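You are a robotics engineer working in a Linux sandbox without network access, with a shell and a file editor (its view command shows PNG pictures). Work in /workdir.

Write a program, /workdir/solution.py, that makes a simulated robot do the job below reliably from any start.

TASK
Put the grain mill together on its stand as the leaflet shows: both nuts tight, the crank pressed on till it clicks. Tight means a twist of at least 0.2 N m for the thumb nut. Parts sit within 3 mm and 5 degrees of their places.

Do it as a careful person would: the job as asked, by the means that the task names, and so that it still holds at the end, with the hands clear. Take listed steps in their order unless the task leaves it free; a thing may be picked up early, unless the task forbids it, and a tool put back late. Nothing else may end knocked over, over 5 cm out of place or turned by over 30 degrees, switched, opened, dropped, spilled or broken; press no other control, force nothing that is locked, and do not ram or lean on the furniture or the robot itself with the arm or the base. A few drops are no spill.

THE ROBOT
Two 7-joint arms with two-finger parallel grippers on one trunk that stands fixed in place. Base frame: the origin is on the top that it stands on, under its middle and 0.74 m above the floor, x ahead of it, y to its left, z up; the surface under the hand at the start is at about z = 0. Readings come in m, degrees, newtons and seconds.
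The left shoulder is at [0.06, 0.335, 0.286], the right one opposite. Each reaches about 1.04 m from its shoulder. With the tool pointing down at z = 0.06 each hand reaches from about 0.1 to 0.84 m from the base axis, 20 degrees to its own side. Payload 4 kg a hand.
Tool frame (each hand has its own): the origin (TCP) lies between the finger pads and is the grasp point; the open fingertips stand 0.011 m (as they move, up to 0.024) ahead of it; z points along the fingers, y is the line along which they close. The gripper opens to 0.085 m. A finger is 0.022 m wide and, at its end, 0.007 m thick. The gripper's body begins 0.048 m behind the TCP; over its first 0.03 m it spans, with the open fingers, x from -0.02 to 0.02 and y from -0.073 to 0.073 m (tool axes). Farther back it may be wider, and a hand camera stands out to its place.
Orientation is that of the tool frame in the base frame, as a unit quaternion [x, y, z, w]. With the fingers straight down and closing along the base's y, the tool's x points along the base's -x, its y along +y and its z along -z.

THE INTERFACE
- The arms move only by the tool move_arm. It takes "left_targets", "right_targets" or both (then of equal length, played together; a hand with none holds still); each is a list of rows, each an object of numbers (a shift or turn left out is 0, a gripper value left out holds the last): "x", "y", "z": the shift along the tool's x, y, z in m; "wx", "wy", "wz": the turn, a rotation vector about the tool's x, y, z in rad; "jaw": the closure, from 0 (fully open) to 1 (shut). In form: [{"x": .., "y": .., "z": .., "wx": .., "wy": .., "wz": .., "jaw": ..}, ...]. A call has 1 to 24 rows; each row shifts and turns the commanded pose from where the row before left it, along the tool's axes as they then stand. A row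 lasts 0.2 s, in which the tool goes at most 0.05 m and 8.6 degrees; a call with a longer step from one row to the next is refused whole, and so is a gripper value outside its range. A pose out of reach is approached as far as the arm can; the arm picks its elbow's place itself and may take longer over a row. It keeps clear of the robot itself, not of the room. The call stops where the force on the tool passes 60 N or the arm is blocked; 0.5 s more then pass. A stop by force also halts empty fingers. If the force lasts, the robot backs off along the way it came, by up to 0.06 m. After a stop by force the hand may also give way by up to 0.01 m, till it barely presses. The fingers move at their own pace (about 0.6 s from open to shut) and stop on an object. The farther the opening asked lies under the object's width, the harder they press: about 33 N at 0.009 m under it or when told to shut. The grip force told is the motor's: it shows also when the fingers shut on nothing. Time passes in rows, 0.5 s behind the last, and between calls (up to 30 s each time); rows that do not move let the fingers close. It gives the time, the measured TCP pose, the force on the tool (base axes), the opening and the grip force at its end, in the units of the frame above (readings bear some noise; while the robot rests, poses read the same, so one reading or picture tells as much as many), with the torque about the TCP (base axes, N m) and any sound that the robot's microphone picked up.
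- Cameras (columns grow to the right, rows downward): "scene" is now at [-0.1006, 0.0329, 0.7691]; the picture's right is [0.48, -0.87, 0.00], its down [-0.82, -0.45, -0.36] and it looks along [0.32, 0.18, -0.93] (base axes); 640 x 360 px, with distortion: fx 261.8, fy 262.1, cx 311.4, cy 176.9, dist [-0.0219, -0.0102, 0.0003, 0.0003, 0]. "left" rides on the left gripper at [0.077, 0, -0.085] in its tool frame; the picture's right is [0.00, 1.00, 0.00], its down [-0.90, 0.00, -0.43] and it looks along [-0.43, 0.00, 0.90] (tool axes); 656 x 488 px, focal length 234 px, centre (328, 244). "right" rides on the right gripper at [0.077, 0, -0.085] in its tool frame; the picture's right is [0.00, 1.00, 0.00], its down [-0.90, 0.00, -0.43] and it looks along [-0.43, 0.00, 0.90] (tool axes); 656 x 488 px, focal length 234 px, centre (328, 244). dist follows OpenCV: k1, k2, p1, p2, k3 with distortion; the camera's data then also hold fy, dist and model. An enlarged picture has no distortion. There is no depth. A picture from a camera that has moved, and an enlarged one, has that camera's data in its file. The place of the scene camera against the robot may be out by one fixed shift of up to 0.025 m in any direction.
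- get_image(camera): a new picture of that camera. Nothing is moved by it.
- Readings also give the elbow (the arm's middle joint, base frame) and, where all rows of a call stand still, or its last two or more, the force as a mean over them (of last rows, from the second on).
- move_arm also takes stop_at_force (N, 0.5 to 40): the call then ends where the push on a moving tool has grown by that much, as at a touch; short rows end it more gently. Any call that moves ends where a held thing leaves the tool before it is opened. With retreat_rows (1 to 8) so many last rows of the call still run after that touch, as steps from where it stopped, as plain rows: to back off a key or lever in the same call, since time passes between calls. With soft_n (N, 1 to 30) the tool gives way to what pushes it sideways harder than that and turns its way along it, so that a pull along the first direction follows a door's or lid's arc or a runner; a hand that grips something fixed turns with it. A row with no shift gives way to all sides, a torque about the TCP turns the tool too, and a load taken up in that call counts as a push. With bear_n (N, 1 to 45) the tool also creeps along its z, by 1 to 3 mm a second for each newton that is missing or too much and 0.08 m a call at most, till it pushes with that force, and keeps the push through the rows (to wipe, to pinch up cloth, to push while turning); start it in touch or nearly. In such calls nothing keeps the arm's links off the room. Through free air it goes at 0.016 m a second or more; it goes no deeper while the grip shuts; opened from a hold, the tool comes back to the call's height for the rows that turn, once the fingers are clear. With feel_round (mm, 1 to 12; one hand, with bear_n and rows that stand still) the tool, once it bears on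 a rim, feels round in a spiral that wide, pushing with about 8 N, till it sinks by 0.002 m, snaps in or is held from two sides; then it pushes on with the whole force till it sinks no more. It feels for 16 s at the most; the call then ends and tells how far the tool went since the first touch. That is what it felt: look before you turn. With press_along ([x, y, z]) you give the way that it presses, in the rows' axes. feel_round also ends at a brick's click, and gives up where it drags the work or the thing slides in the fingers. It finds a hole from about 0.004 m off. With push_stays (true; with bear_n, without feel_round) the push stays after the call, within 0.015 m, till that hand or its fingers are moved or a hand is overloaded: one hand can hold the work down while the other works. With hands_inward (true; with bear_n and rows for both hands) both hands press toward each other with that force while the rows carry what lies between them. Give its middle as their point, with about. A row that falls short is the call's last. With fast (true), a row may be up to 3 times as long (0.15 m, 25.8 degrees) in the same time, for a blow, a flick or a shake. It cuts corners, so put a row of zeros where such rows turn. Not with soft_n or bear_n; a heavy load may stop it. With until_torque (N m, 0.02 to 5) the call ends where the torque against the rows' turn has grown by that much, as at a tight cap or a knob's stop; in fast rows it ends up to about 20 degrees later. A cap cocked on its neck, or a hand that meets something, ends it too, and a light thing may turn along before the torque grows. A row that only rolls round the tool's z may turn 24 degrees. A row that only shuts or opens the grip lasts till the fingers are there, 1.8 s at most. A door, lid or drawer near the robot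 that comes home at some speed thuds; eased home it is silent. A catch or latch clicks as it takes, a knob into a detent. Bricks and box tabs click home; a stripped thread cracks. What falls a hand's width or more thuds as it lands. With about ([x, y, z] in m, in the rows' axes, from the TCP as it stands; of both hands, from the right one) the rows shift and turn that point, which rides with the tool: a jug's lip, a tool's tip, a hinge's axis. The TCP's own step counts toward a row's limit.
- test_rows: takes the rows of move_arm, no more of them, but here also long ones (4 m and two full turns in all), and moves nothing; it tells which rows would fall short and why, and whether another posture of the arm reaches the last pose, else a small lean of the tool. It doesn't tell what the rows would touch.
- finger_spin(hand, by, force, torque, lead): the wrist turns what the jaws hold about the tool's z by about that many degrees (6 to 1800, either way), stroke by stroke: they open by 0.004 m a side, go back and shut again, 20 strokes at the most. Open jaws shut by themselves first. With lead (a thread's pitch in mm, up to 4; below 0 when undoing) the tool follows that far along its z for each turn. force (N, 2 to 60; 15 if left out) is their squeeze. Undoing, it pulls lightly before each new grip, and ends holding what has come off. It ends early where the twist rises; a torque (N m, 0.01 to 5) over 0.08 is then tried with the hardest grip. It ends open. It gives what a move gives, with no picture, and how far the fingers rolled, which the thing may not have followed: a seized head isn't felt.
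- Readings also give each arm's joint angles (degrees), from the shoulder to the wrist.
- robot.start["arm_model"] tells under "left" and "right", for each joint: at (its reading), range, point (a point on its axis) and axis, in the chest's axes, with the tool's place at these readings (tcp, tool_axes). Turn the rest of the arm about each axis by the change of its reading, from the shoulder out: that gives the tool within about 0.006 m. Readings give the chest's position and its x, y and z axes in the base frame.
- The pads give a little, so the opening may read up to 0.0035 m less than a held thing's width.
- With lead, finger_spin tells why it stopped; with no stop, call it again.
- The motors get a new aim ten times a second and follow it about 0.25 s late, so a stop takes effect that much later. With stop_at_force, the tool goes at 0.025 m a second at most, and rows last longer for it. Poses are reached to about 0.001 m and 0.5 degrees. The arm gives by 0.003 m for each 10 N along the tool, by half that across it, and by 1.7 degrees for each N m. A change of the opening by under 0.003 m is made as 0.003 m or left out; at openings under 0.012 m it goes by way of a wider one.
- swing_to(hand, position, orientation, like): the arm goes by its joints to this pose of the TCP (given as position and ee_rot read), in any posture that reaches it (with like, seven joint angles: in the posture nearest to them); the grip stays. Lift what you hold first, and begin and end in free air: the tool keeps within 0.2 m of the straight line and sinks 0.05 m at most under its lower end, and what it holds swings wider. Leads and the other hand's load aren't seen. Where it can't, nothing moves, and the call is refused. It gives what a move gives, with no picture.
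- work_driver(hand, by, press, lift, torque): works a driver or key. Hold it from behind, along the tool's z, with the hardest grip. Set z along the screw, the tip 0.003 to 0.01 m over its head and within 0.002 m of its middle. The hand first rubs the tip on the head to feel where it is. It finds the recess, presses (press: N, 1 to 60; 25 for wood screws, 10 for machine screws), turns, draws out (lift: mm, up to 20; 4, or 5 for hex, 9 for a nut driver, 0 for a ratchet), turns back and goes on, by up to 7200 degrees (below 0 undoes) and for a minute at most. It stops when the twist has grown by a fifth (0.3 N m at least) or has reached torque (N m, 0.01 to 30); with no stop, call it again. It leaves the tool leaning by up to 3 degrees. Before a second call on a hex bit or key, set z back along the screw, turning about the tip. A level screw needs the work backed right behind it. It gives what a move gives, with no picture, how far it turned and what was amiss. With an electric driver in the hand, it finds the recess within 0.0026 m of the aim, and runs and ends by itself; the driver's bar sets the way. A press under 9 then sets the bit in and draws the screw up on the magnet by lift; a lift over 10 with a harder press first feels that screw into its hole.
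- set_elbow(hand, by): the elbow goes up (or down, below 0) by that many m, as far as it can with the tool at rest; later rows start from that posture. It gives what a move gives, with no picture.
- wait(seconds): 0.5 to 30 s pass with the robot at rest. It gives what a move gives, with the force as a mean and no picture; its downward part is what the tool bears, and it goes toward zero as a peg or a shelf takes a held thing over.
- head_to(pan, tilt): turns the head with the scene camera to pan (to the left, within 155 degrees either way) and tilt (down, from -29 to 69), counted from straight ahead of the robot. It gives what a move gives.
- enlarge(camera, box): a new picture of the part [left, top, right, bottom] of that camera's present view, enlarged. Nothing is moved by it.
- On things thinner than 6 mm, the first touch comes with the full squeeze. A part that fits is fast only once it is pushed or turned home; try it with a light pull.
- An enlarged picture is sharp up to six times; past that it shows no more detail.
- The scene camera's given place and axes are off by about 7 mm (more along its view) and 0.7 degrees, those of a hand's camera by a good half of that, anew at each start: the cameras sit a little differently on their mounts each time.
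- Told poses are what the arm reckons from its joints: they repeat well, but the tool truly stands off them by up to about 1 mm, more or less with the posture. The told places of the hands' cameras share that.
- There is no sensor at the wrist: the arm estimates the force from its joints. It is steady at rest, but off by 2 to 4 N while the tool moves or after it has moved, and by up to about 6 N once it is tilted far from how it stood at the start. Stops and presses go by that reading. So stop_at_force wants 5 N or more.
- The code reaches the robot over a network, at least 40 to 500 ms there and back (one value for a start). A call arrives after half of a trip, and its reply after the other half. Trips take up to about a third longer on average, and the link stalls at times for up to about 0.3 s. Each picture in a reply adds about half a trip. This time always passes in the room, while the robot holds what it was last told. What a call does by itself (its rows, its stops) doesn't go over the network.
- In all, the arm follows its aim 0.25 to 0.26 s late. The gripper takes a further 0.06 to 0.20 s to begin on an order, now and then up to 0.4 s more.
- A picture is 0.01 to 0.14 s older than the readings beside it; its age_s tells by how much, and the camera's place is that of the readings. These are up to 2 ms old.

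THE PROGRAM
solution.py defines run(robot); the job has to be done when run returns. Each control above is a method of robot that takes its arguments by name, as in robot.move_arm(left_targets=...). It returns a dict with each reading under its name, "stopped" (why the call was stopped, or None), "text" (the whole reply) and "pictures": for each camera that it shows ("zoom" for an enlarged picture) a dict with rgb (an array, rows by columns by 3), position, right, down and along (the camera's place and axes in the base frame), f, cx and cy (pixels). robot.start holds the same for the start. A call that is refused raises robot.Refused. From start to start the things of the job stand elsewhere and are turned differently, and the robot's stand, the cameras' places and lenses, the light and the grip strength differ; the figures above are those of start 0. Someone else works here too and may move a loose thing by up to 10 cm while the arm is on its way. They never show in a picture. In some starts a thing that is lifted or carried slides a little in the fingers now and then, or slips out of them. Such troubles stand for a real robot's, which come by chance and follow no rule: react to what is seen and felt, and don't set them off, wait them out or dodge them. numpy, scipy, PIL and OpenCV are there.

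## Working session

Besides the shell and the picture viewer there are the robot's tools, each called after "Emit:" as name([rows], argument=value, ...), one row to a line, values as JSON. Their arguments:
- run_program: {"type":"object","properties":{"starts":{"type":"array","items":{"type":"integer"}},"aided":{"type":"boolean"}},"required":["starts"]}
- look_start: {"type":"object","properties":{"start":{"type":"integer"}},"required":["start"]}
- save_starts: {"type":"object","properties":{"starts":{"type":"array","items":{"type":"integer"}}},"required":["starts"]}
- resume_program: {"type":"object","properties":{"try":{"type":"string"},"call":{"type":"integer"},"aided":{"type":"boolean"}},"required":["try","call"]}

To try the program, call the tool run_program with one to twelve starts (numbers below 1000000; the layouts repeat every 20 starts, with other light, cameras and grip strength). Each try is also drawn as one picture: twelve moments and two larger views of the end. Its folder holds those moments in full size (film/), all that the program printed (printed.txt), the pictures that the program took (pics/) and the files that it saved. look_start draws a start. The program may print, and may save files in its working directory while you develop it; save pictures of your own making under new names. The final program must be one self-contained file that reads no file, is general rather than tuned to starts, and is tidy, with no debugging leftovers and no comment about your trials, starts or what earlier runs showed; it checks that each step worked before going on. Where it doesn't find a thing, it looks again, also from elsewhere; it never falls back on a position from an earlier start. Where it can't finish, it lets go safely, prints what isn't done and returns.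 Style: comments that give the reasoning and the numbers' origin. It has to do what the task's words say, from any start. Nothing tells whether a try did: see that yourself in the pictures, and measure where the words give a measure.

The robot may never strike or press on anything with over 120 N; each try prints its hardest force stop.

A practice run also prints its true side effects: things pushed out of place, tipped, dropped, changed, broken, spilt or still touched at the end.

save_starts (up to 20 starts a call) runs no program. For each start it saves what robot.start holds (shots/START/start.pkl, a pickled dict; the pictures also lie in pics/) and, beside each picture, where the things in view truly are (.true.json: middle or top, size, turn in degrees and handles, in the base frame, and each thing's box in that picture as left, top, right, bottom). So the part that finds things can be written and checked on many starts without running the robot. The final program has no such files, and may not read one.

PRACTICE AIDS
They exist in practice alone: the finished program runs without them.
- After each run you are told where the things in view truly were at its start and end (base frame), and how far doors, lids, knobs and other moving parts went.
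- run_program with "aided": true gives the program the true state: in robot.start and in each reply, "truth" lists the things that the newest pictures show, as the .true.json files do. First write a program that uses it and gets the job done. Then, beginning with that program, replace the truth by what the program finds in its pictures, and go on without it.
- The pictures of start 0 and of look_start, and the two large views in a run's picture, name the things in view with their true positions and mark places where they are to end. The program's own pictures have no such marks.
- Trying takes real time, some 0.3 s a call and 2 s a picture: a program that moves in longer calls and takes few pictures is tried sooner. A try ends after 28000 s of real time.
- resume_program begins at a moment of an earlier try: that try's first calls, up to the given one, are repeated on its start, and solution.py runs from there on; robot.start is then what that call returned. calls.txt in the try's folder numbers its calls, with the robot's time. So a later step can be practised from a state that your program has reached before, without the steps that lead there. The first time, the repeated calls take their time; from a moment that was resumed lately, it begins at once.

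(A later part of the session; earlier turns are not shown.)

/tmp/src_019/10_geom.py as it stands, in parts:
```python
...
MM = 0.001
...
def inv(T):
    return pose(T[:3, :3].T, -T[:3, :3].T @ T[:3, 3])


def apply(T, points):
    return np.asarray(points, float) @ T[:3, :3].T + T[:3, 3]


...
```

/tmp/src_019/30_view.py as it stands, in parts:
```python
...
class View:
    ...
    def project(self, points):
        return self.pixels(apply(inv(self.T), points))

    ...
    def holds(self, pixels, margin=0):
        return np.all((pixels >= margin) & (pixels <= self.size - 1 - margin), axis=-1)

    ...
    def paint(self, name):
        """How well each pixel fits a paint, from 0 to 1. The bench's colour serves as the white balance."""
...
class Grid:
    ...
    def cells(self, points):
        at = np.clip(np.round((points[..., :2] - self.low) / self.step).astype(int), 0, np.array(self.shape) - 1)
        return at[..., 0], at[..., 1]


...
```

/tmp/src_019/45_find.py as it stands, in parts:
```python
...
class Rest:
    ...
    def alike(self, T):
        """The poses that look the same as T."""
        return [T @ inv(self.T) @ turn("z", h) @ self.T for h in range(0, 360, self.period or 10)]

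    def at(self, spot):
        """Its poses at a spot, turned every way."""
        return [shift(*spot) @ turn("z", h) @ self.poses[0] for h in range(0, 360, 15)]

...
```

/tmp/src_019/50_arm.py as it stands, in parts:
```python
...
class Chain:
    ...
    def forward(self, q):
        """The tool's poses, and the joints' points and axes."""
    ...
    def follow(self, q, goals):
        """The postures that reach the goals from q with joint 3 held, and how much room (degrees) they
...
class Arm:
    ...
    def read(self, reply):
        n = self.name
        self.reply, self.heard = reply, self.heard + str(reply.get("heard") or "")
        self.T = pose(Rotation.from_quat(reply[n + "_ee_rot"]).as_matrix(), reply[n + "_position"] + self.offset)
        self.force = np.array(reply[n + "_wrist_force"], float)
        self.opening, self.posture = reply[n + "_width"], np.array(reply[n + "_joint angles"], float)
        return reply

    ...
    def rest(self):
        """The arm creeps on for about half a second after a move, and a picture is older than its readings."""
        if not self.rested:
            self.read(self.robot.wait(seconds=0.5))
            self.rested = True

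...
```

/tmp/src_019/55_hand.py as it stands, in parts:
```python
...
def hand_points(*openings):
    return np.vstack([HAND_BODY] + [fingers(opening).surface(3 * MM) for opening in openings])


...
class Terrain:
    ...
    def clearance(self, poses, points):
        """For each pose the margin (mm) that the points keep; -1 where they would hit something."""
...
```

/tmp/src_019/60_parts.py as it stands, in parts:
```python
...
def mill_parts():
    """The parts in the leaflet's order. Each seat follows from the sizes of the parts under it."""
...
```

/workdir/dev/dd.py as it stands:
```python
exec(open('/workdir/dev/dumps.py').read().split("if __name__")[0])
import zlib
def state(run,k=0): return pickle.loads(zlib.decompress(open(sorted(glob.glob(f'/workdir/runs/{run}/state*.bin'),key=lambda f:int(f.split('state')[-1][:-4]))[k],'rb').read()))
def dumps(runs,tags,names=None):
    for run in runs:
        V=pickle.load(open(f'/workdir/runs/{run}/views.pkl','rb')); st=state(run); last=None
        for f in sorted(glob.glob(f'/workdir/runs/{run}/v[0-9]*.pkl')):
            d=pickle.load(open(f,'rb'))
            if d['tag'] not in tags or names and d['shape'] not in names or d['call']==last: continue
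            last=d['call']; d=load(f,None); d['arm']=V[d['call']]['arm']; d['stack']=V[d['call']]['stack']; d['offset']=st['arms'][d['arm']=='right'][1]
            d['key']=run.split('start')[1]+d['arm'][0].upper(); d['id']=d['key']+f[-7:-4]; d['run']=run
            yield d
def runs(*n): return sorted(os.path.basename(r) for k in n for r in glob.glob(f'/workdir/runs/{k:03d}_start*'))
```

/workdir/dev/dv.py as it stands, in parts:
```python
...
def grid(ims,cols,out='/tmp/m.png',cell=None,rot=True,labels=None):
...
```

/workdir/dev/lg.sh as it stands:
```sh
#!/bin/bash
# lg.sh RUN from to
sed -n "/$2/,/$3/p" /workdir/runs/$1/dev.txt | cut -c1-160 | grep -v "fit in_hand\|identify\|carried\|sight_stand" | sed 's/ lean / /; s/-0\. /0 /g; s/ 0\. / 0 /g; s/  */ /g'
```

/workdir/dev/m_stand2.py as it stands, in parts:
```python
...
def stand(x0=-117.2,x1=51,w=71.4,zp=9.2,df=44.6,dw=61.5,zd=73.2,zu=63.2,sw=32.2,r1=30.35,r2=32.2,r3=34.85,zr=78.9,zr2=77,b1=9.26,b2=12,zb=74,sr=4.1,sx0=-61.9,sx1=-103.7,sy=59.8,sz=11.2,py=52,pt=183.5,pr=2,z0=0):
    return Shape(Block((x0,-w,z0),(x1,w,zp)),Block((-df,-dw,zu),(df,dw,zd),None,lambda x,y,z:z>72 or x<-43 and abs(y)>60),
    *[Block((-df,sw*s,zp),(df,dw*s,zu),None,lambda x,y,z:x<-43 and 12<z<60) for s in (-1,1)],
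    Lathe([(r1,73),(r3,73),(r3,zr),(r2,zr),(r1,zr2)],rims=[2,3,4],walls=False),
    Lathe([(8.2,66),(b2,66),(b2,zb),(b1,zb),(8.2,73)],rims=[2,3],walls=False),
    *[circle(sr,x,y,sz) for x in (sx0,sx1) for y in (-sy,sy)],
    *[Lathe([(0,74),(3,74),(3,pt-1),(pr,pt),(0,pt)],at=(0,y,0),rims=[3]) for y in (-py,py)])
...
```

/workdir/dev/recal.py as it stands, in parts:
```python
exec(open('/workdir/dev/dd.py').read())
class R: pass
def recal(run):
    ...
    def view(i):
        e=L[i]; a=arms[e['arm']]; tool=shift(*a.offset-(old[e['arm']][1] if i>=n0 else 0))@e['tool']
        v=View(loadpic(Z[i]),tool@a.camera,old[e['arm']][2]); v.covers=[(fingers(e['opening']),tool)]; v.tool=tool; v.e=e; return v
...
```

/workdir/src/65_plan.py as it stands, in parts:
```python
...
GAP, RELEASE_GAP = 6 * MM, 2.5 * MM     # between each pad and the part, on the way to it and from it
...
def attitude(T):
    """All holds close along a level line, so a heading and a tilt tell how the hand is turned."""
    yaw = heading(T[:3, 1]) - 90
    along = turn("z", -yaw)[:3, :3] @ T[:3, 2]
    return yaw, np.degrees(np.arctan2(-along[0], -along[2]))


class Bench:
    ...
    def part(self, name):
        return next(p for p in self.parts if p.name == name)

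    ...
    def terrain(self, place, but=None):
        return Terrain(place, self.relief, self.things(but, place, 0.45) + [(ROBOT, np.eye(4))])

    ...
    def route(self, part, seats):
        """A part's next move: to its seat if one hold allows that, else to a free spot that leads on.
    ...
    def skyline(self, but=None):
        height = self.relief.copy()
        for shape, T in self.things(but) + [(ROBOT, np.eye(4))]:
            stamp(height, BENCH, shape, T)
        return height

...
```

```bash
cd /workdir; dev/lg.sh 019_start19 "stand" "zzz" | head -14; grep identify runs/019_start19/dev.txt | cut -c1-120 | head -16; cat > /tmp/t2.py <<'EOF'
exec(open('/workdir/dev/recal.py').read().split("if __name__")[0])
run='019_start19'; arms,stand,view,L=recal(run)
V=[view(i) for i in list(range(1,7))+list(range(8,14))]
c=np.array([0.084,-0.219,0.02]); ims=[];lab=[]
for i,v in enumerate(V):
    p=v.project(c)
    if v.holds(p,-60): ims.append(v.rgb); lab.append(i); ims.append(np.dstack([np.uint8(255*v.paint(k)) for k in ('teak','bench','brass')])); lab.append(i)
grid(ims,2,cell=(500,372),labels=lab,rot=True)
EOF
python3 /tmp/t2.py
```

```text
[ 64 248] stand [ 379.7 -349.7 0 ] -0.06 [(array([ 78. , -1.4, -80.6]), array([0. , 0 , 0.5])), (array([ 78.8, 3.6, -87.1]), array([0 , 0 , 0.6]))
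[ 64 248] == flour bin MB 319
[ 64 248] search flour bin False
[ 80 338] examined flour bin [ 358.6 -260.9 0 ] 90 0.01 (array([ 365.9, -254.1, -4.5]), ' err [281.9 -35.1 -3.6] 1.4/0') views to 25
[ 89 368] examined flour bin [ 344. -538.1 0 ] 90 0.06 (array([ 347.8, -539.3, 1.2]), ' err [ 263.8 -320.3 1.4] 0.6/0') views to 28
[ 98 398] examined flour bin [ 401.4 -237.7 0 ] 90 0.01 (array([ 399.5, -245.4, -2.5]), ' err [315.5 -26.4 1.8] 6.8/0') views to 31
[144 612] examined flour bin [ 358.5 -252.8 0 ] 90 0.01 (array([ 353.5, -246.4, 3. ]), ' err [269.5 -27.4 5. ] 4.2/0') views to 46
[153 642] examined flour bin [ 346.4 -539.8 0 ] 90 0.05 (array([ 358.8, -532.7, 1.7]), ' err [ 274.8 -313.7 2.3] 1.2/0') views to 49
[162 672] examined flour bin [ 395.7 -235.4 0 ] 90 0.01 (array([ 383.5, -245.1, -1.6]), ' err [299.5 -26.1 2.3] 6.6/0') views to 52
[162 672] MISHAP in search the flour bin isn't in sight
[162 672] search flour bin False
[177 736] examined flour bin [ 335.6 -237.3 0 ] 90 0.01 (array([ 337.3, -247.5, -2.5]), ' err [253.3 -28.5 -1.7] 1.5/0') views to 57
[186 766] examined flour bin [ 346.3 -539.5 0 ] 90 0.05 (array([ 358.3, -532.6, 3.6]), ' err [ 274.3 -313.6 4.2] 1.3/0') views to 60
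[195 798] examined flour bin [ 359.6 -259.9 0 ] 90 0.01 (array([ 347.8, -254.9, -7.5]), ' err [263.8 -35.9 -4.3] 3.5/0') views to 63
[ 64  248]  identify spindle holder (array([ 385. , -516.7,   74. ]), 0) 
[ 64  248]  identify hopper (array([483.1,   6.2,  22.6]), 0)  err [ 1.1 -0.8 -0.4] lean 0.0/0
[ 64  248]  identify flour bin False False
[ 64  248]  identify burr housing (array([ 177. , -375.8,   19. ]), 0)  err [-1.   0.2 -0. ] lean 0.0/0
[ 64  248]  identify crank (array([ 565.7, -574.8,   11.5]), 2)  err [-1.3  0.2 -0.5] lean 88.0/88
[ 64  248]  identify ring burr (array([ 266.3, -505.6,   12. ]), 0)  err [0.3 1.4 0. ] lean 0.0/0
[ 64  248]  identify bridge (array([338.4, -98.4,   5. ]), 0)  err [ 0.4 -0.4  0. ] lean 0.0/0
[ 64  248]  identify cone burr (array([ 236.4, -646.2,   13. ]), 0)  err [0.4 0.8 0. ] lean 0.0/0
[ 64  248]  identify lower bush (array([ 262.7, -229.7,    8.6]), 0)  err [-0.3 -0.7 -0.4] lean 0.0/0
[ 64  248]  identify upper bush (array([ 456.8, -199.3,    8.6]), 0)  err [ 0.8  0.7 -0.4] lean 0.0/0
[ 64  248]  identify setting ring (array([ 197.9, -543.7,    4.8]), 0)  err [-0.1  1.3 -0.2] lean 0.0/0
[ 64  248]  identify left thumb nut (array([ 361.8, -207.4,    7. ]), 0)  err [-0.2 -0.4  0. ] lean 0.0/0
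[ 64  248]  identify right thumb nut (array([ 302.9, -565.2,    7. ]), 0)  err [-0.1  0.8  0. ] lean 0.0/0
[ 64  248]  identify spacer (array([ 333.2, -638.4,    4.4]), 0)  err [-0.8  0.6 -0.6] lean 0.0/0
```

View /tmp/m.png

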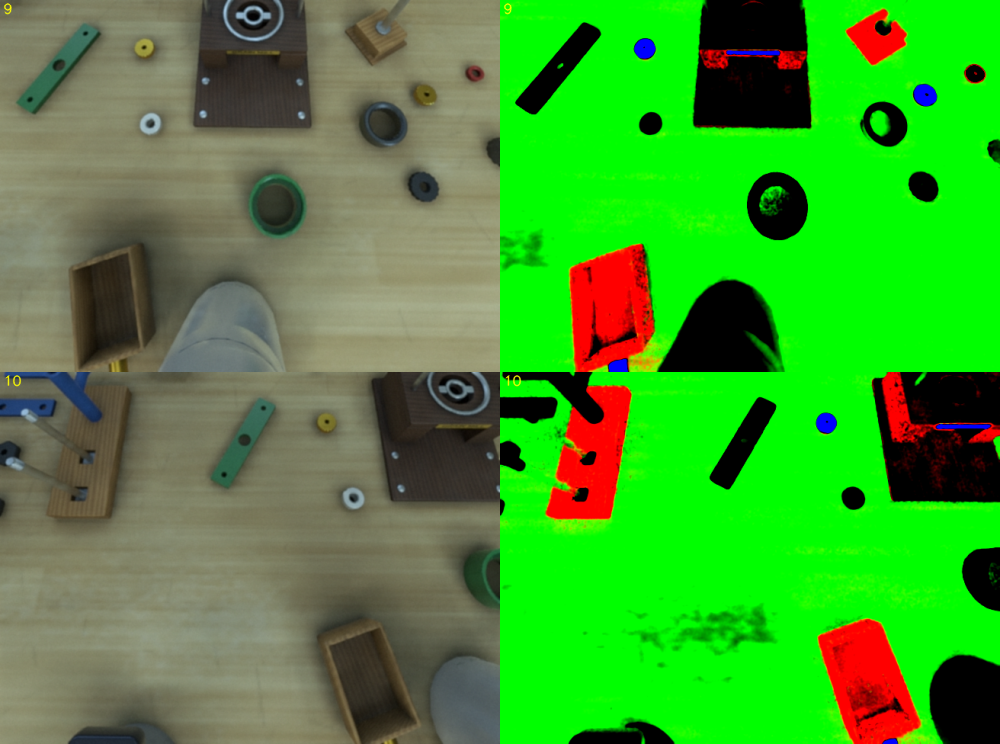

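```bash
cd /workdir; dev/lg.sh 019_start4 "== burr housing" "== ring burr" | cut -c1-150; dev/lg.sh 019_start4 "== hopper" "== bridge"| cut -c1-150 | head -14;  dev/lg.sh 019_start4 "== right thumb" "spun"| cut -c1-150 | head -24
```

```text
[275 572] == burr housing MB 314
[275 572] route right tilt 45 pick 0.9 place 2.5 
[282 590] judge [-0.5 0.5 0 ] [0. 0 0.] 0.67 v045 err [0.5 0.5 0 ] 0.0/0
[285 594] judge [-0.1 0.2 0 ] [0. 0 0.] 0.64 v046 err [0.4 0.7 0 ] 0.0/0
[292 601] fit note_grasp [ 0.4 -0.1 0 ] [0 0 -0.] 0.64 v047 err [-0.3 0 0 ] 0.3/0
[293 602] taken, opening 59.8
[295 604] stop: row 4 (right hand): the held thing left the tool; the comma | F [ 0.5 -1. 0.7] z 88.2 {}
[296 605] MISHAP in put_on/thread/carry/check_grip the burr housing slipped out
[296 605] search burr housing [201.8 116.3 71.4]
[314 647] examined burr housing [130.7 176.1 0 ] 189 0.64 (array([130.3, 175.8, -0.3]), ' err [ 0.3 -0.2 -0.3] 0.1/0') views to 63
[314 647] found burr housing [130.3 175.8 0 ] err [ 0.3 -0.2 0 ] 0.0/0
[314 647] route right tilt 45 pick 0.9 place 2.5 
[320 674] judge [-0.2 0.5 0 ] [0. 0 0.] 0.68 v049 err [ 0.2 0.3 0 ] 0.0/0
[323 678] judge [-0.1 0.5 0 ] [0. 0 0.] 0.65 v050 err [ 0.1 0.8 0 ] 0.0/0
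[330 685] fit note_grasp [ 0.1 0.1 0 ] [0 0 -0.] 0.64 v051 err [-0.1 0 0 ] 0.4/0
[331 687] taken, opening 58.8
[337 698] gauge False base 0.68 err [ 1.1 -0.1 5.2] 0.4/4
[337 698] MISHAP in put_on/thread/line_up the burr housing has shifted in the fingers
[337 698] put back
[341 703] gauge True base 0.68 err [ 0.3 -0.2 -0.4] 4.2/4
[343 710] pressed (6,) {} [210.4 204.7 40. ] F [-1.1 -1.4 3.7]
[345 712] search burr housing [226. 208. 19.]
[362 755] examined burr housing [225.9 208.4 0 ] 189 0.57 (array([226.4, 208.2, 0.1]), ' err [0.4 0.2 0.2] 0.1/0') views to 73
[362 755] found burr housing [226.4 208.2 0 ] err [0.4 0.2 0 ] 0.0/0
[362 755] route right tilt 45 pick 0.9 place 2.5 
[368 783] judge [-0.1 0.5 0 ] [0. 0 0.] 0.67 v055 err [0.3 0.7 0 ] 0.0/0
[371 786] judge [-0.6 0 0 ] [0. 0 0.] 0.64 v056 err [-0.3 0.7 0 ] 0.0/0
[378 794] fit note_grasp [0.3 0.1 0 ] [0 0 0.] 0.63 v057 err [-0.3 0.6 -1. ] 0.4/1
[379 795] taken, opening 59.2
[385 806] gauge True base 0.70 err [-0.4 0 -0.2] 0.2/0
[390 811] lowered to [ 0.4 0.6 -0.3]
[394 815] fit inspect [ 0.5 0.5 -0.2] [-0.1 -0.2 0 ] 0.69 v061 err [ 0.1 0.4 -0.2] 0.2/0
[394 815] == ring burr MB 352
[425 852] == hopper MB 352
[425 852] route right tilt 15 pick 0.7 place 2.1 
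[431 863] judge [-0.4 0.8 0 ] [0. 0 0.] 0.70 v069 err [-0.6 0.3 -0.4] 0.0/0
[434 866] judge [-0.4 -0.3 0 ] [0. 0 0.] 0.57 v070 err [-1.1 0 -0.4] 0.0/0
[441 872] fit note_grasp [-0.6 0.8 0 ] [0 0 0.] 0.37 v071 err [-2.1 -1.1 -1.4] 0.4/2
[442 874] taken, opening 3.5
[447 882] gauge True base 0.37 err [-5.5 1.8 1.6] 8.2/12
[447 882] MISHAP in put_on/thread/line_up the hopper has shifted in the fingers
[447 882] put back
[451 887] gauge True base 0.37 err [-3. -1.1 -0.7] 2.6/5
[453 894] pressed (6,) {} [ 297.3 -119.8 66.6] F [0.4 0.8 5.3]
[455 897] search hopper [ 272. -156. 22.6]
[472 924] examined hopper [ 276.5 -158.4 0 ] 189 0.59 (array([ 276.6, -158.1, -0.2]), ' err [-0.4 0.9 -0.5] 0.1/0') views to 95
[472 924] found hopper [ 276.6 -158.1 0 ] err [-0.4 0.9 -0.4] 0.0/0
[583 1213] == right thumb nut MB 352
[583 1213] route right tilt -0 pick 1.0 place 1.1 
[589 1234] judge [0.4 0.8 0 ] [0. 0 0.] 0.51 v101 err [0 0.7 0 ] 0.0/0
[592 1236] judge [-0.2 0.2 0 ] [0. 0 0.] 0.48 v102 err [-0.2 0.9 0 ] 0.0/0
[597 1241] MISHAP in take the jaws closed to 0 mm on the right thumb nut
[597 1241] search right thumb nut [ 73.8 221.9 7. ]
[615 1295] examined right thumb nut [ 73.1 220.4 0 ] 189 0.47 (array([ 74. , 220.8, 0.9]), ' err [ 0 -0.2 1. ] 1.0/0') views to 125
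[615 1295] found right thumb nut [ 74. 220.8 0 ] err [ 0 -0.2 0 ] 0.0/0
[615 1295] route right tilt -0 pick 1.0 place 1.0 
[618 1319] no reach right [ 74. 220.8 29. ] right hand would fall short: row 1 (row 1: the arm would meet the other arm; short by 0.213 m and 0.0 degr
[623 1335] judge [-0.3 0.6 0 ] [0. 0 0.] 0.48 v103 err [-0.3 0.4 0 ] 0.0/0
[626 1337] judge [-0.2 0.3 0 ] [0. 0 0.] 0.51 v104 err [-0.4 0.7 0 ] 0.0/0
[631 1343] MISHAP in take the jaws closed to 0 mm on the right thumb nut
[631 1343] search right thumb nut [ 73.6 221.7 7. ]
[648 1395] examined right thumb nut [ 73.4 221.1 0 ] 189 0.54 (array([ 73.6, 220.8, -0.7]), ' err [-0.4 -0.2 -0.6] 0.8/0') views to 132
[648 1395] found right thumb nut [ 73.6 220.8 0 ] err [-0.4 -0.2 0 ] 0.0/0
[648 1395] route right tilt -0 pick 1.3 place 1.0 
[654 1428] judge [0.5 1.5 0 ] [0. 0 0.] 0.51 v105 err [0.1 1.3 0 ] 0.0/0
[657 1431] judge [ 0.3 -0.3 0 ] [0. 0 0.] 0.61 v106 err [0.4 1. 0 ] 0.0/0
[664 1437] fit note_grasp [-0.4 -0.4 0 ] [0. 0 0.] 0.67 v107 err [0.4 0.5 0 ] 0.0/0
[665 1439] taken, opening 25.5
[670 1447] gauge True base 0.68 err [ 0 0.2 -0.1] 0.3/0
[672 1447] fit sight_posts [-0.3 0.3 0 ] [0. 0 0.] 0.68 v111 
[676 1453] stop: row 9 (right hand): TOUCH by as muc | F [ 0 -2.1 2.1] z 203.0 {}
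```

```bash
cd /workdir; sed -n '590,598p' runs/019_start4/calls.txt | cut -c1-330; dev/lg.sh 019_start6 "== upper bush" "== setting" | cut -c1-200 | head -20; grep -n "no reach\|no swing\|REFUSED" runs/019*/dev.txt | cut -c1-260
```

```text
590 1235.1 s move_arm
591 1236.1 s wait
592 1236.2 s enlarge
593 1237.0 s move_arm
594 1238.0 s wait
595 1238.8 s move_arm
596 1240.0 s move_arm
597 1241.1 s move_arm
598 1243.5 s move_arm
[533 1413] == upper bush MB 318
[533 1413] route left tilt 15 pick 0.7 place 1.4 
[540 1430] judge [-1.5 -1.5 0 ] [0. 0 0.] 0.78 v098 err [-0.7 -0.4 -0.4] 0.0/0
[543 1433] judge [ 0.1 0.3 0 ] [0. 0 0.] 0.78 v099 err [-0.6 -0.1 -0.4] 0.0/0
[548 1439] MISHAP in take the jaws closed to 0 mm on the upper bush
[548 1439] search upper bush [ 182.4 -287.1 8.6]
[566 1506] examined upper bush [ 183.5 -285.7 0 ] 189 0.66 (array([ 183.6, -286.9, 1. ]), ' err [0.6 0.1 0.7] 0.1/0') views to 110
[566 1506] found upper bush [ 183.6 -286.9 0 ] err [ 0.6 0.1 -0.4] 0.0/0
[566 1506] route left tilt 15 pick 0.7 place 1.4 
[572 1521] judge [-0.7 0 0 ] [0. 0 0.] 0.80 v100 err [-0.2 0.1 -0.4] 0.0/0
[575 1524] judge [-0.2 -0.1 0 ] [0. 0 0.] 0.77 v101 err [-0.3 0 -0.4] 0.0/0
[580 1530] MISHAP in take the jaws closed to 0 mm on the upper bush
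[580 1530] search upper bush [ 182.7 -287. 8.6]
[597 1593] examined upper bush [ 183.4 -286.6 0 ] 189 0.67 (array([ 183.5, -286.7, 2.5]), ' err [0.5 0.3 2.1] 0.3/0') views to 117
[597 1593] found upper bush [ 183.5 -286.7 0 ] err [ 0.5 0.3 -0.4] 0.0/0
[597 1593] route left tilt 15 pick 0.7 place 1.4 
[600 1607] no reach left [ 183.4 -286.3 35.7] left hand would fall short: row 1 (row 1: the arm would meet the other arm; short by 0.202 m and 0.0 degrees;
[605 1610] judge [-0.8 -0.8 0 ] [0. 0 0.] 0.78 v102 err [-0.3 -0.5 -0.4] 0.0/0
[608 1614] judge [-0.1 0.9 0 ] [0. 0 0.] 0.41 v103 err [-0.4 0.4 -0.4] 0.0/0
[615 1621] fit note_grasp [0.1 0.2 0 ] [ 0 0 -0.] 0.59 v104 err [ 0 0.5 -0.4] 0.3/0
runs/019_start11/dev.txt:68:[184  461]    REFUSED swing_to it found no way there; nothing moved
runs/019_start11/dev.txt:69:[185  466]    REFUSED swing_to it found no way there; nothing moved
runs/019_start11/dev.txt:70:[186  468]    REFUSED swing_to it found no way there; nothing moved
runs/019_start11/dev.txt:71:[186  468]    no swing right [ 93.4 126.8 286. ]
runs/019_start11/dev.txt:72:[186  468]    no swing right [ 93.4 126.8 286. ]
runs/019_start11/dev.txt:73:[186  468]    no swing right [ 93.4 126.8 286. ]
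runs/019_start11/dev.txt:74:[186  468]    REFUSED swing_to it found no way there; nothing moved
runs/019_start11/dev.txt:75:[187  471]    REFUSED swing_to it found no way there; nothing moved
runs/019_start11/dev.txt:76:[188  473]    REFUSED swing_to it found no way there; nothing moved
runs/019_start11/dev.txt:77:[188  473]    no swing right [ 93.9 128.7 286. ]
runs/019_start11/dev.txt:78:[188  473]    no swing right [ 93.9 128.7 286. ]
runs/019_start11/dev.txt:79:[188  473]    no swing right [ 93.9 128.7 286. ]
runs/019_start11/dev.txt:80:[188  473]    REFUSED swing_to it found no way there; nothing moved
runs/019_start11/dev.txt:81:[188  473]    REFUSED swing_to it found no way there; nothing moved
runs/019_start11/dev.txt:82:[189  474]    REFUSED swing_to it found no way there; nothing moved
runs/019_start11/dev.txt:83:[189  474]    no swing right [135.7 112.9 286. ]
runs/019_start11/dev.txt:84:[189  474]    no swing right [135.7 112.9 286. ]
runs/019_start11/dev.txt:85:[189  474]    no swing right [ 93.2 124.8 286. ]
runs/019_start12/dev.txt:253:[638 1755]    no reach left [ 153.4 -247.4   33.7] left hand would fall short: row 1 (row 1: the arm would meet the other arm; short by 0.229 m and 0.0 degrees; another posture of the arm reaches the last pose)
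runs/019_start13/dev.txt:103:[276  699]    no reach right [183.5 270.2  36.7] right hand would fall short: row 1 (row 1: the arm would meet the other arm; short by 0.217 m and 0.0 degrees; another posture of the arm reaches the last pose)
runs/019_start14/dev.txt:98:[257  561]    no reach right [368.5 150.1 123.3] right hand would fall short: row 5, 6, 7, 8 (row 5: joint 6, 7 at its end (1 is at the shoulder); short by 0.038 m and 21.0 degrees; another posture of the arm reaches the last pose)
runs/019_start14/dev.txt:99:[258  561]    no reach right [368.5 150.1 123.3] right hand would fall short: row 4, 5, 6, 7, 8 (row 4: joint 6, 7 at its end (1 is at the shoulder); short by 0.02 m and 12.0 degrees; another posture of the arm reaches the last pose
runs/019_start19/dev.txt:1:[ 45  167]    no swing right [ 356.9 -350.7  290. ]
runs/019_start19/dev.txt:2:[ 55  217]    no swing left [ 356.9 -350.7  290. ]
runs/019_start19/dev.txt:3:[ 55  217]    no swing left [ 327.2 -282.7  290. ]
runs/019_start19/dev.txt:4:[ 58  231]    no swing left [ 356.9 -350.7  290. ]
runs/019_start19/dev.txt:5:[ 58  231]    no swing left [ 327.2 -282.7  290. ]
runs/019_start19/dev.txt:6:[ 61  240]    no swing left [ 356.9 -350.7  290. ]
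runs/019_start19/dev.txt:7:[ 61  240]    no swing left [ 327.2 -282.7  290. ]
runs/019_start4/dev.txt:237:[618 1319]    no reach right [ 74.  220.8  29. ] right hand would fall short: row 1 (row 1: the arm would meet the other arm; short by 0.213 m and 0.0 degrees; another posture of the arm reaches the last pose)
runs/019_start4/dev.txt:277:[724 1739]    no reach left [ 129.1 -226.2   33.7] left hand would fall short: row 1 (row 1: the arm would meet the other arm; short by 0.249 m and 0.0 degrees; another posture of the arm reaches the last pose)
runs/019_start4/dev.txt:278:[726 1743]    no reach left [ 129.1 -226.2   33.7] left hand would fall short: row 1 (row 1: the arm would meet the other arm; short by 0.246 m and 0.0 degrees; another posture of the arm reaches the last pose)
runs/019_start6/dev.txt:89:[235  534]    REFUSED swing_to it found no way there; nothing moved
runs/019_start6/dev.txt:99:[253  572]    REFUSED swing_to it found no way there; nothing moved
runs/019_start6/dev.txt:100:[254  573]    REFUSED swing_to it found no way there; nothing moved
runs/019_start6/dev.txt:101:[255  575]    REFUSED swing_to it found no way there; nothing moved
runs/019_start6/dev.txt:102:[255  575]    no swing right [106.3 180.7 296.3]
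runs/019_start6/dev.txt:103:[255  575]    no swing right [106.3 180.7 296.3]
runs/019_start6/dev.txt:104:[255  575]    no swing right [106.3 180.7 296.3]
runs/019_start6/dev.txt:105:[255  575]    REFUSED swing_to it found no way there; nothing moved
runs/019_start6/dev.txt:106:[256  576]    REFUSED swing_to it found no way there; nothing moved
runs/019_start6/dev.txt:107:[257  578]    REFUSED swing_to it found no way there; nothing moved
runs/019_start6/dev.txt:108:[257  578]    no swing right [106.  183.4 296.3]
runs/019_start6/dev.txt:109:[257  578]    no swing right [106.  183.4 296.3]
runs/019_start6/dev.txt:110:[257  578]    no swing right [106.  183.4 296.3]
runs/019_start6/dev.txt:111:[257  578]    REFUSED swing_to it found no way there; nothing moved
runs/019_start6/dev.txt:112:[257  578]    REFUSED swing_to it found no way there; nothing moved
runs/019_start6/dev.txt:113:[258  579]    REFUSED swing_to it found no way there; nothing moved
runs/019_start6/dev.txt:114:[258  579]    no swing right [118.1 181.1 297. ]
runs/019_start6/dev.txt:115:[258  579]    no swing right [118.1 181.1 297. ]
runs/019_start6/dev.txt:116:[258  579]    no swing right [107.  178.1 296.3]
runs/019_start6/dev.txt:124:[275  608]    no reach right [366.   49.6 110.7] right hand would fall short: row 6, 7 (row 6: joint 4 at its end (1 is at the shoulder); short by 0.021 m and 12.0 degrees; another posture of the arm reaches the last pose)
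runs/019_start6/dev.txt:256:[600 1607]    no reach left [ 183.4 -286.3   35.7] left hand would fall short: row 1 (row 1: the arm would meet the other arm; short by 0.202 m and 0.0 degrees; another posture of the arm reaches the last pose)
```

```bash
cd /workdir; cat > dev/st.py <<'EOF'
exec(open('/workdir/dev/dd.py').read())
class R: pass
def bench_at(run,name):
    """The bench as the program knew it when it began on a part."""
    names=[p.name for p in mill_parts()]; st=state(run,names.index(name)); r=R(); r.start=st['start']
    arms=[Arm(r,n) for n in ('left','right')]; b=Bench(arms)
    for a,(cam,off,w,aim) in zip(arms,st['arms']): a.camera,a.offset,a.white,a.aim=cam,off,w,aim
    b.stand,b.relief=st['stand'],st['relief'].astype(np.float32)
    for q,(T,k,m) in zip(b.parts+[b.holder],st['parts']): q.T,q.rest,q.mounted=T,q.rests[k],m
    return b,b.part(name)
EOF
cat > /tmp/t3.py <<'EOF'
exec(open('/workdir/dev/st.py').read())
b,p=bench_at('019_start4','crank'); print(p.T[:3,3],apply(p.T,(72,0,20)*np.array(MM)),p.rests.index(p.rest))
here=b.terrain(p.T[:3,3],p)
for h in p.rest.holds:
    T=p.T@inv(p.rest.T)@h.T; pts=hand_points(h.width,h.width+2*GAP); at=apply(T,pts); bad=at[at[:,2]<=here.levels[0][here.grid.cells(at)]]
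    print(np.round(attitude(h.T)),h.width,here.clearance([T],pts),len(bad),(bad.min(0)/MM).round() if len(bad) else '',(bad.max(0)/MM).round() if len(bad) else '')
H=b.skyline(); im=np.uint8(np.clip(H/0.25,0,1)**0.5*255)[100:450,300:700]; cv2.imwrite('/tmp/m.png',cv2.resize(im[::-1,::-1],None,fx=1.5,fy=1.5))
for run,name in (('019_start6','burr housing'),('019_start11','spacer'),('019_start4','right thumb nut'),('019_start6','upper bush')):
    b,p=bench_at(run,name); pl,_=b.route(p,p.rests[0].alike(b.stand@p.seat)); print(run,name,pl.arm.name,np.round(attitude(pl.hold.T)))
    for s in pl.picks[:5]:
        q,_=pl.arm.chain.follow(s.posture[None],s.T[None]); T,P,_=pl.arm.chain.forward(q); T2,P2,_=pl.arm.chain.forward(s.posture)
        print('   %.1f'%s.cost,(s.T[:3,3]/MM).round(),np.round(attitude(s.T)),'low el/wr',(P[0,[3,5]]/MM).round().tolist(),'high',(P2[0,[3,5]]/MM).round().tolist())
EOF
python3 /tmp/t3.py
```

```text
[ 0.4633 -0.0408  0.0109] [0.4718 0.0334 0.0116] 2
[-90.  35.] 0.024 [-1.] 1563 [575.  16.  63.] [723. 114. 341.]
[-90.  45.] 0.024 [-1.] 4102 [571.  11.  45.] [770. 122. 314.]
[-90.  55.] 0.024 [-1.] 6097 [567. -18.  25.] [808. 129. 269.]
[-90.  -0.] 0.024 [-1.] 358 [381.  -1. 113.] [422.  47. 144.]
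[90. -0.] 0.024 [-1.] 60 [416.  32. 112.] [423.  44. 147.]
[-90.  20.] 0.024 [-1.] 2 [423.  43. 142.] [424.  47. 142.]
[90. 20.] 0.024 [-1.] 1226 [367. -14.  37.] [448.  75. 188.]
[ 0. -0.] 0.0047 [-1.] 190 [419. -10.   6.] [451.  17.  68.]
[-180.   -0.] 0.0047 [-1.] 190 [419. -10.   6.] [451.  17.  68.]
[ 0. 20.] 0.0047 [-1.] 2252 [388.  -9.   6.] [453.  79. 157.]
[-180.   20.] 0.0047 [-1.] 27 [420. -11.  13.] [448.   8.  60.]
019_start6 burr housing right [ 0. 45.]
   0.9 [106. 181.  36.] [-170.   45.] low el/wr [[-50.0, -3.0, 527.0], [-109.0, 143.0, 255.0]] high [[-7.0, -124.0, 647.0], [-109.0, 143.0, 515.0]]
   1.0 [106. 183.  36.] [-180.   45.] low el/wr [[-48.0, 10.0, 509.0], [-113.0, 184.0, 255.0]] high [[-13.0, -93.0, 626.0], [-113.0, 184.0, 515.0]]
   1.6 [107. 178.  36.] [-160.   45.] low el/wr [[-49.0, -15.0, 542.0], [-99.0, 103.0, 255.0]] high [[2.0, -155.0, 664.0], [-99.0, 103.0, 515.0]]
   1.5 [106. 186.  36.] [-190.   45.] low el/wr [[-42.0, 24.0, 489.0], [-109.0, 224.0, 255.0]] high [[-15.0, -63.0, 602.0], [-109.0, 224.0, 515.0]]
   0.9 [135. 176.  36.] [-30.  45.] low el/wr [[253.0, -53.0, 537.0], [325.0, 66.0, 255.0]] high [[174.0, -170.0, 658.0], [325.0, 66.0, 515.0]]
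019_start11 spacer right [ 0. 45.]
   1.0 [ 93. 127.  26.] [-190.   45.] low el/wr [[-57.0, 7.0, 509.0], [-122.0, 165.0, 245.0]] high [[-17.0, -103.0, 632.0], [-122.0, 165.0, 505.0]]
   1.6 [ 94. 129.  26.] [-200.   45.] low el/wr [[-162.0, -19.0, 461.0], [-112.0, 204.0, 245.0]] high [[-100.0, -97.0, 597.0], [-112.0, 204.0, 505.0]]
   2.4 [ 93. 125.  26.] [-180.   45.] low el/wr [[-65.0, -7.0, 524.0], [-126.0, 125.0, 245.0]] high [[-15.0, -131.0, 649.0], [-125.0, 125.0, 505.0]]
   2.4 [ 95. 131.  26.] [-210.   45.] low el/wr [[-143.0, 2.0, 445.0], [-95.0, 240.0, 245.0]] high [[-92.0, -66.0, 576.0], [-95.0, 240.0, 505.0]]
   3.5 [ 96. 132.  26.] [-220.   45.] low el/wr [[-120.0, 22.0, 429.0], [-72.0, 273.0, 245.0]] high [[-78.0, -37.0, 555.0], [-72.0, 273.0, 505.0]]
019_start4 right thumb nut right [ 0. -0.]
   1.0 [ 74. 221.  29.] [50. -0.] low el/wr [[74.0, -7.0, 555.0], [74.0, 221.0, 339.0]] high [[72.0, -92.0, 632.0], [74.0, 221.0, 599.0]]
   1.2 [ 74. 221.  29.] [-220.   -0.] low el/wr [[74.0, -7.0, 555.0], [74.0, 221.0, 339.0]] high [[72.0, -92.0, 632.0], [74.0, 221.0, 599.0]]
   1.7 [ 74. 221.  29.] [-210.   -0.] low el/wr [[74.0, -7.0, 555.0], [74.0, 221.0, 339.0]] high [[72.0, -92.0, 632.0], [74.0, 221.0, 599.0]]
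   1.7 [ 74. 221.  29.] [60. -0.] low el/wr [[74.0, -7.0, 555.0], [74.0, 221.0, 339.0]] high [[72.0, -92.0, 632.0], [74.0, 221.0, 599.0]]
   2.5 [ 74. 221.  29.] [-230.   -0.] low el/wr [[74.0, -7.0, 555.0], [74.0, 221.0, 339.0]] high [[72.0, -92.0, 632.0], [74.0, 221.0, 599.0]]
019_start6 upper bush left [ 0. 15.]
   0.7 [ 184. -285.   36.] [-260.   15.] low el/wr [[131.0, 14.0, 555.0], [170.0, -206.0, 335.0]] high [[113.0, 100.0, 634.0], [170.0, -207.0, 595.0]]
   0.7 [ 184. -285.   36.] [90. 15.] low el/wr [[139.0, 16.0, 554.0], [184.0, -205.0, 335.0]] high [[119.0, 100.0, 633.0], [184.0, -205.0, 595.0]]
   0.8 [ 184. -285.   36.] [80. 15.] low el/wr [[147.0, 16.0, 552.0], [198.0, -206.0, 335.0]] high [[126.0, 97.0, 630.0], [198.0, -207.0, 595.0]]
   0.8 [ 184. -285.   36.] [70. 15.] low el/wr [[155.0, 14.0, 548.0], [211.0, -210.0, 335.0]] high [[133.0, 93.0, 626.0], [212.0, -210.0, 595.0]]
   0.9 [ 184. -285.   36.] [-250.   15.] low el/wr [[123.0, 12.0, 555.0], [156.0, -210.0, 335.0]] high [[107.0, 98.0, 634.0], [156.0, -210.0, 595.0]]
```

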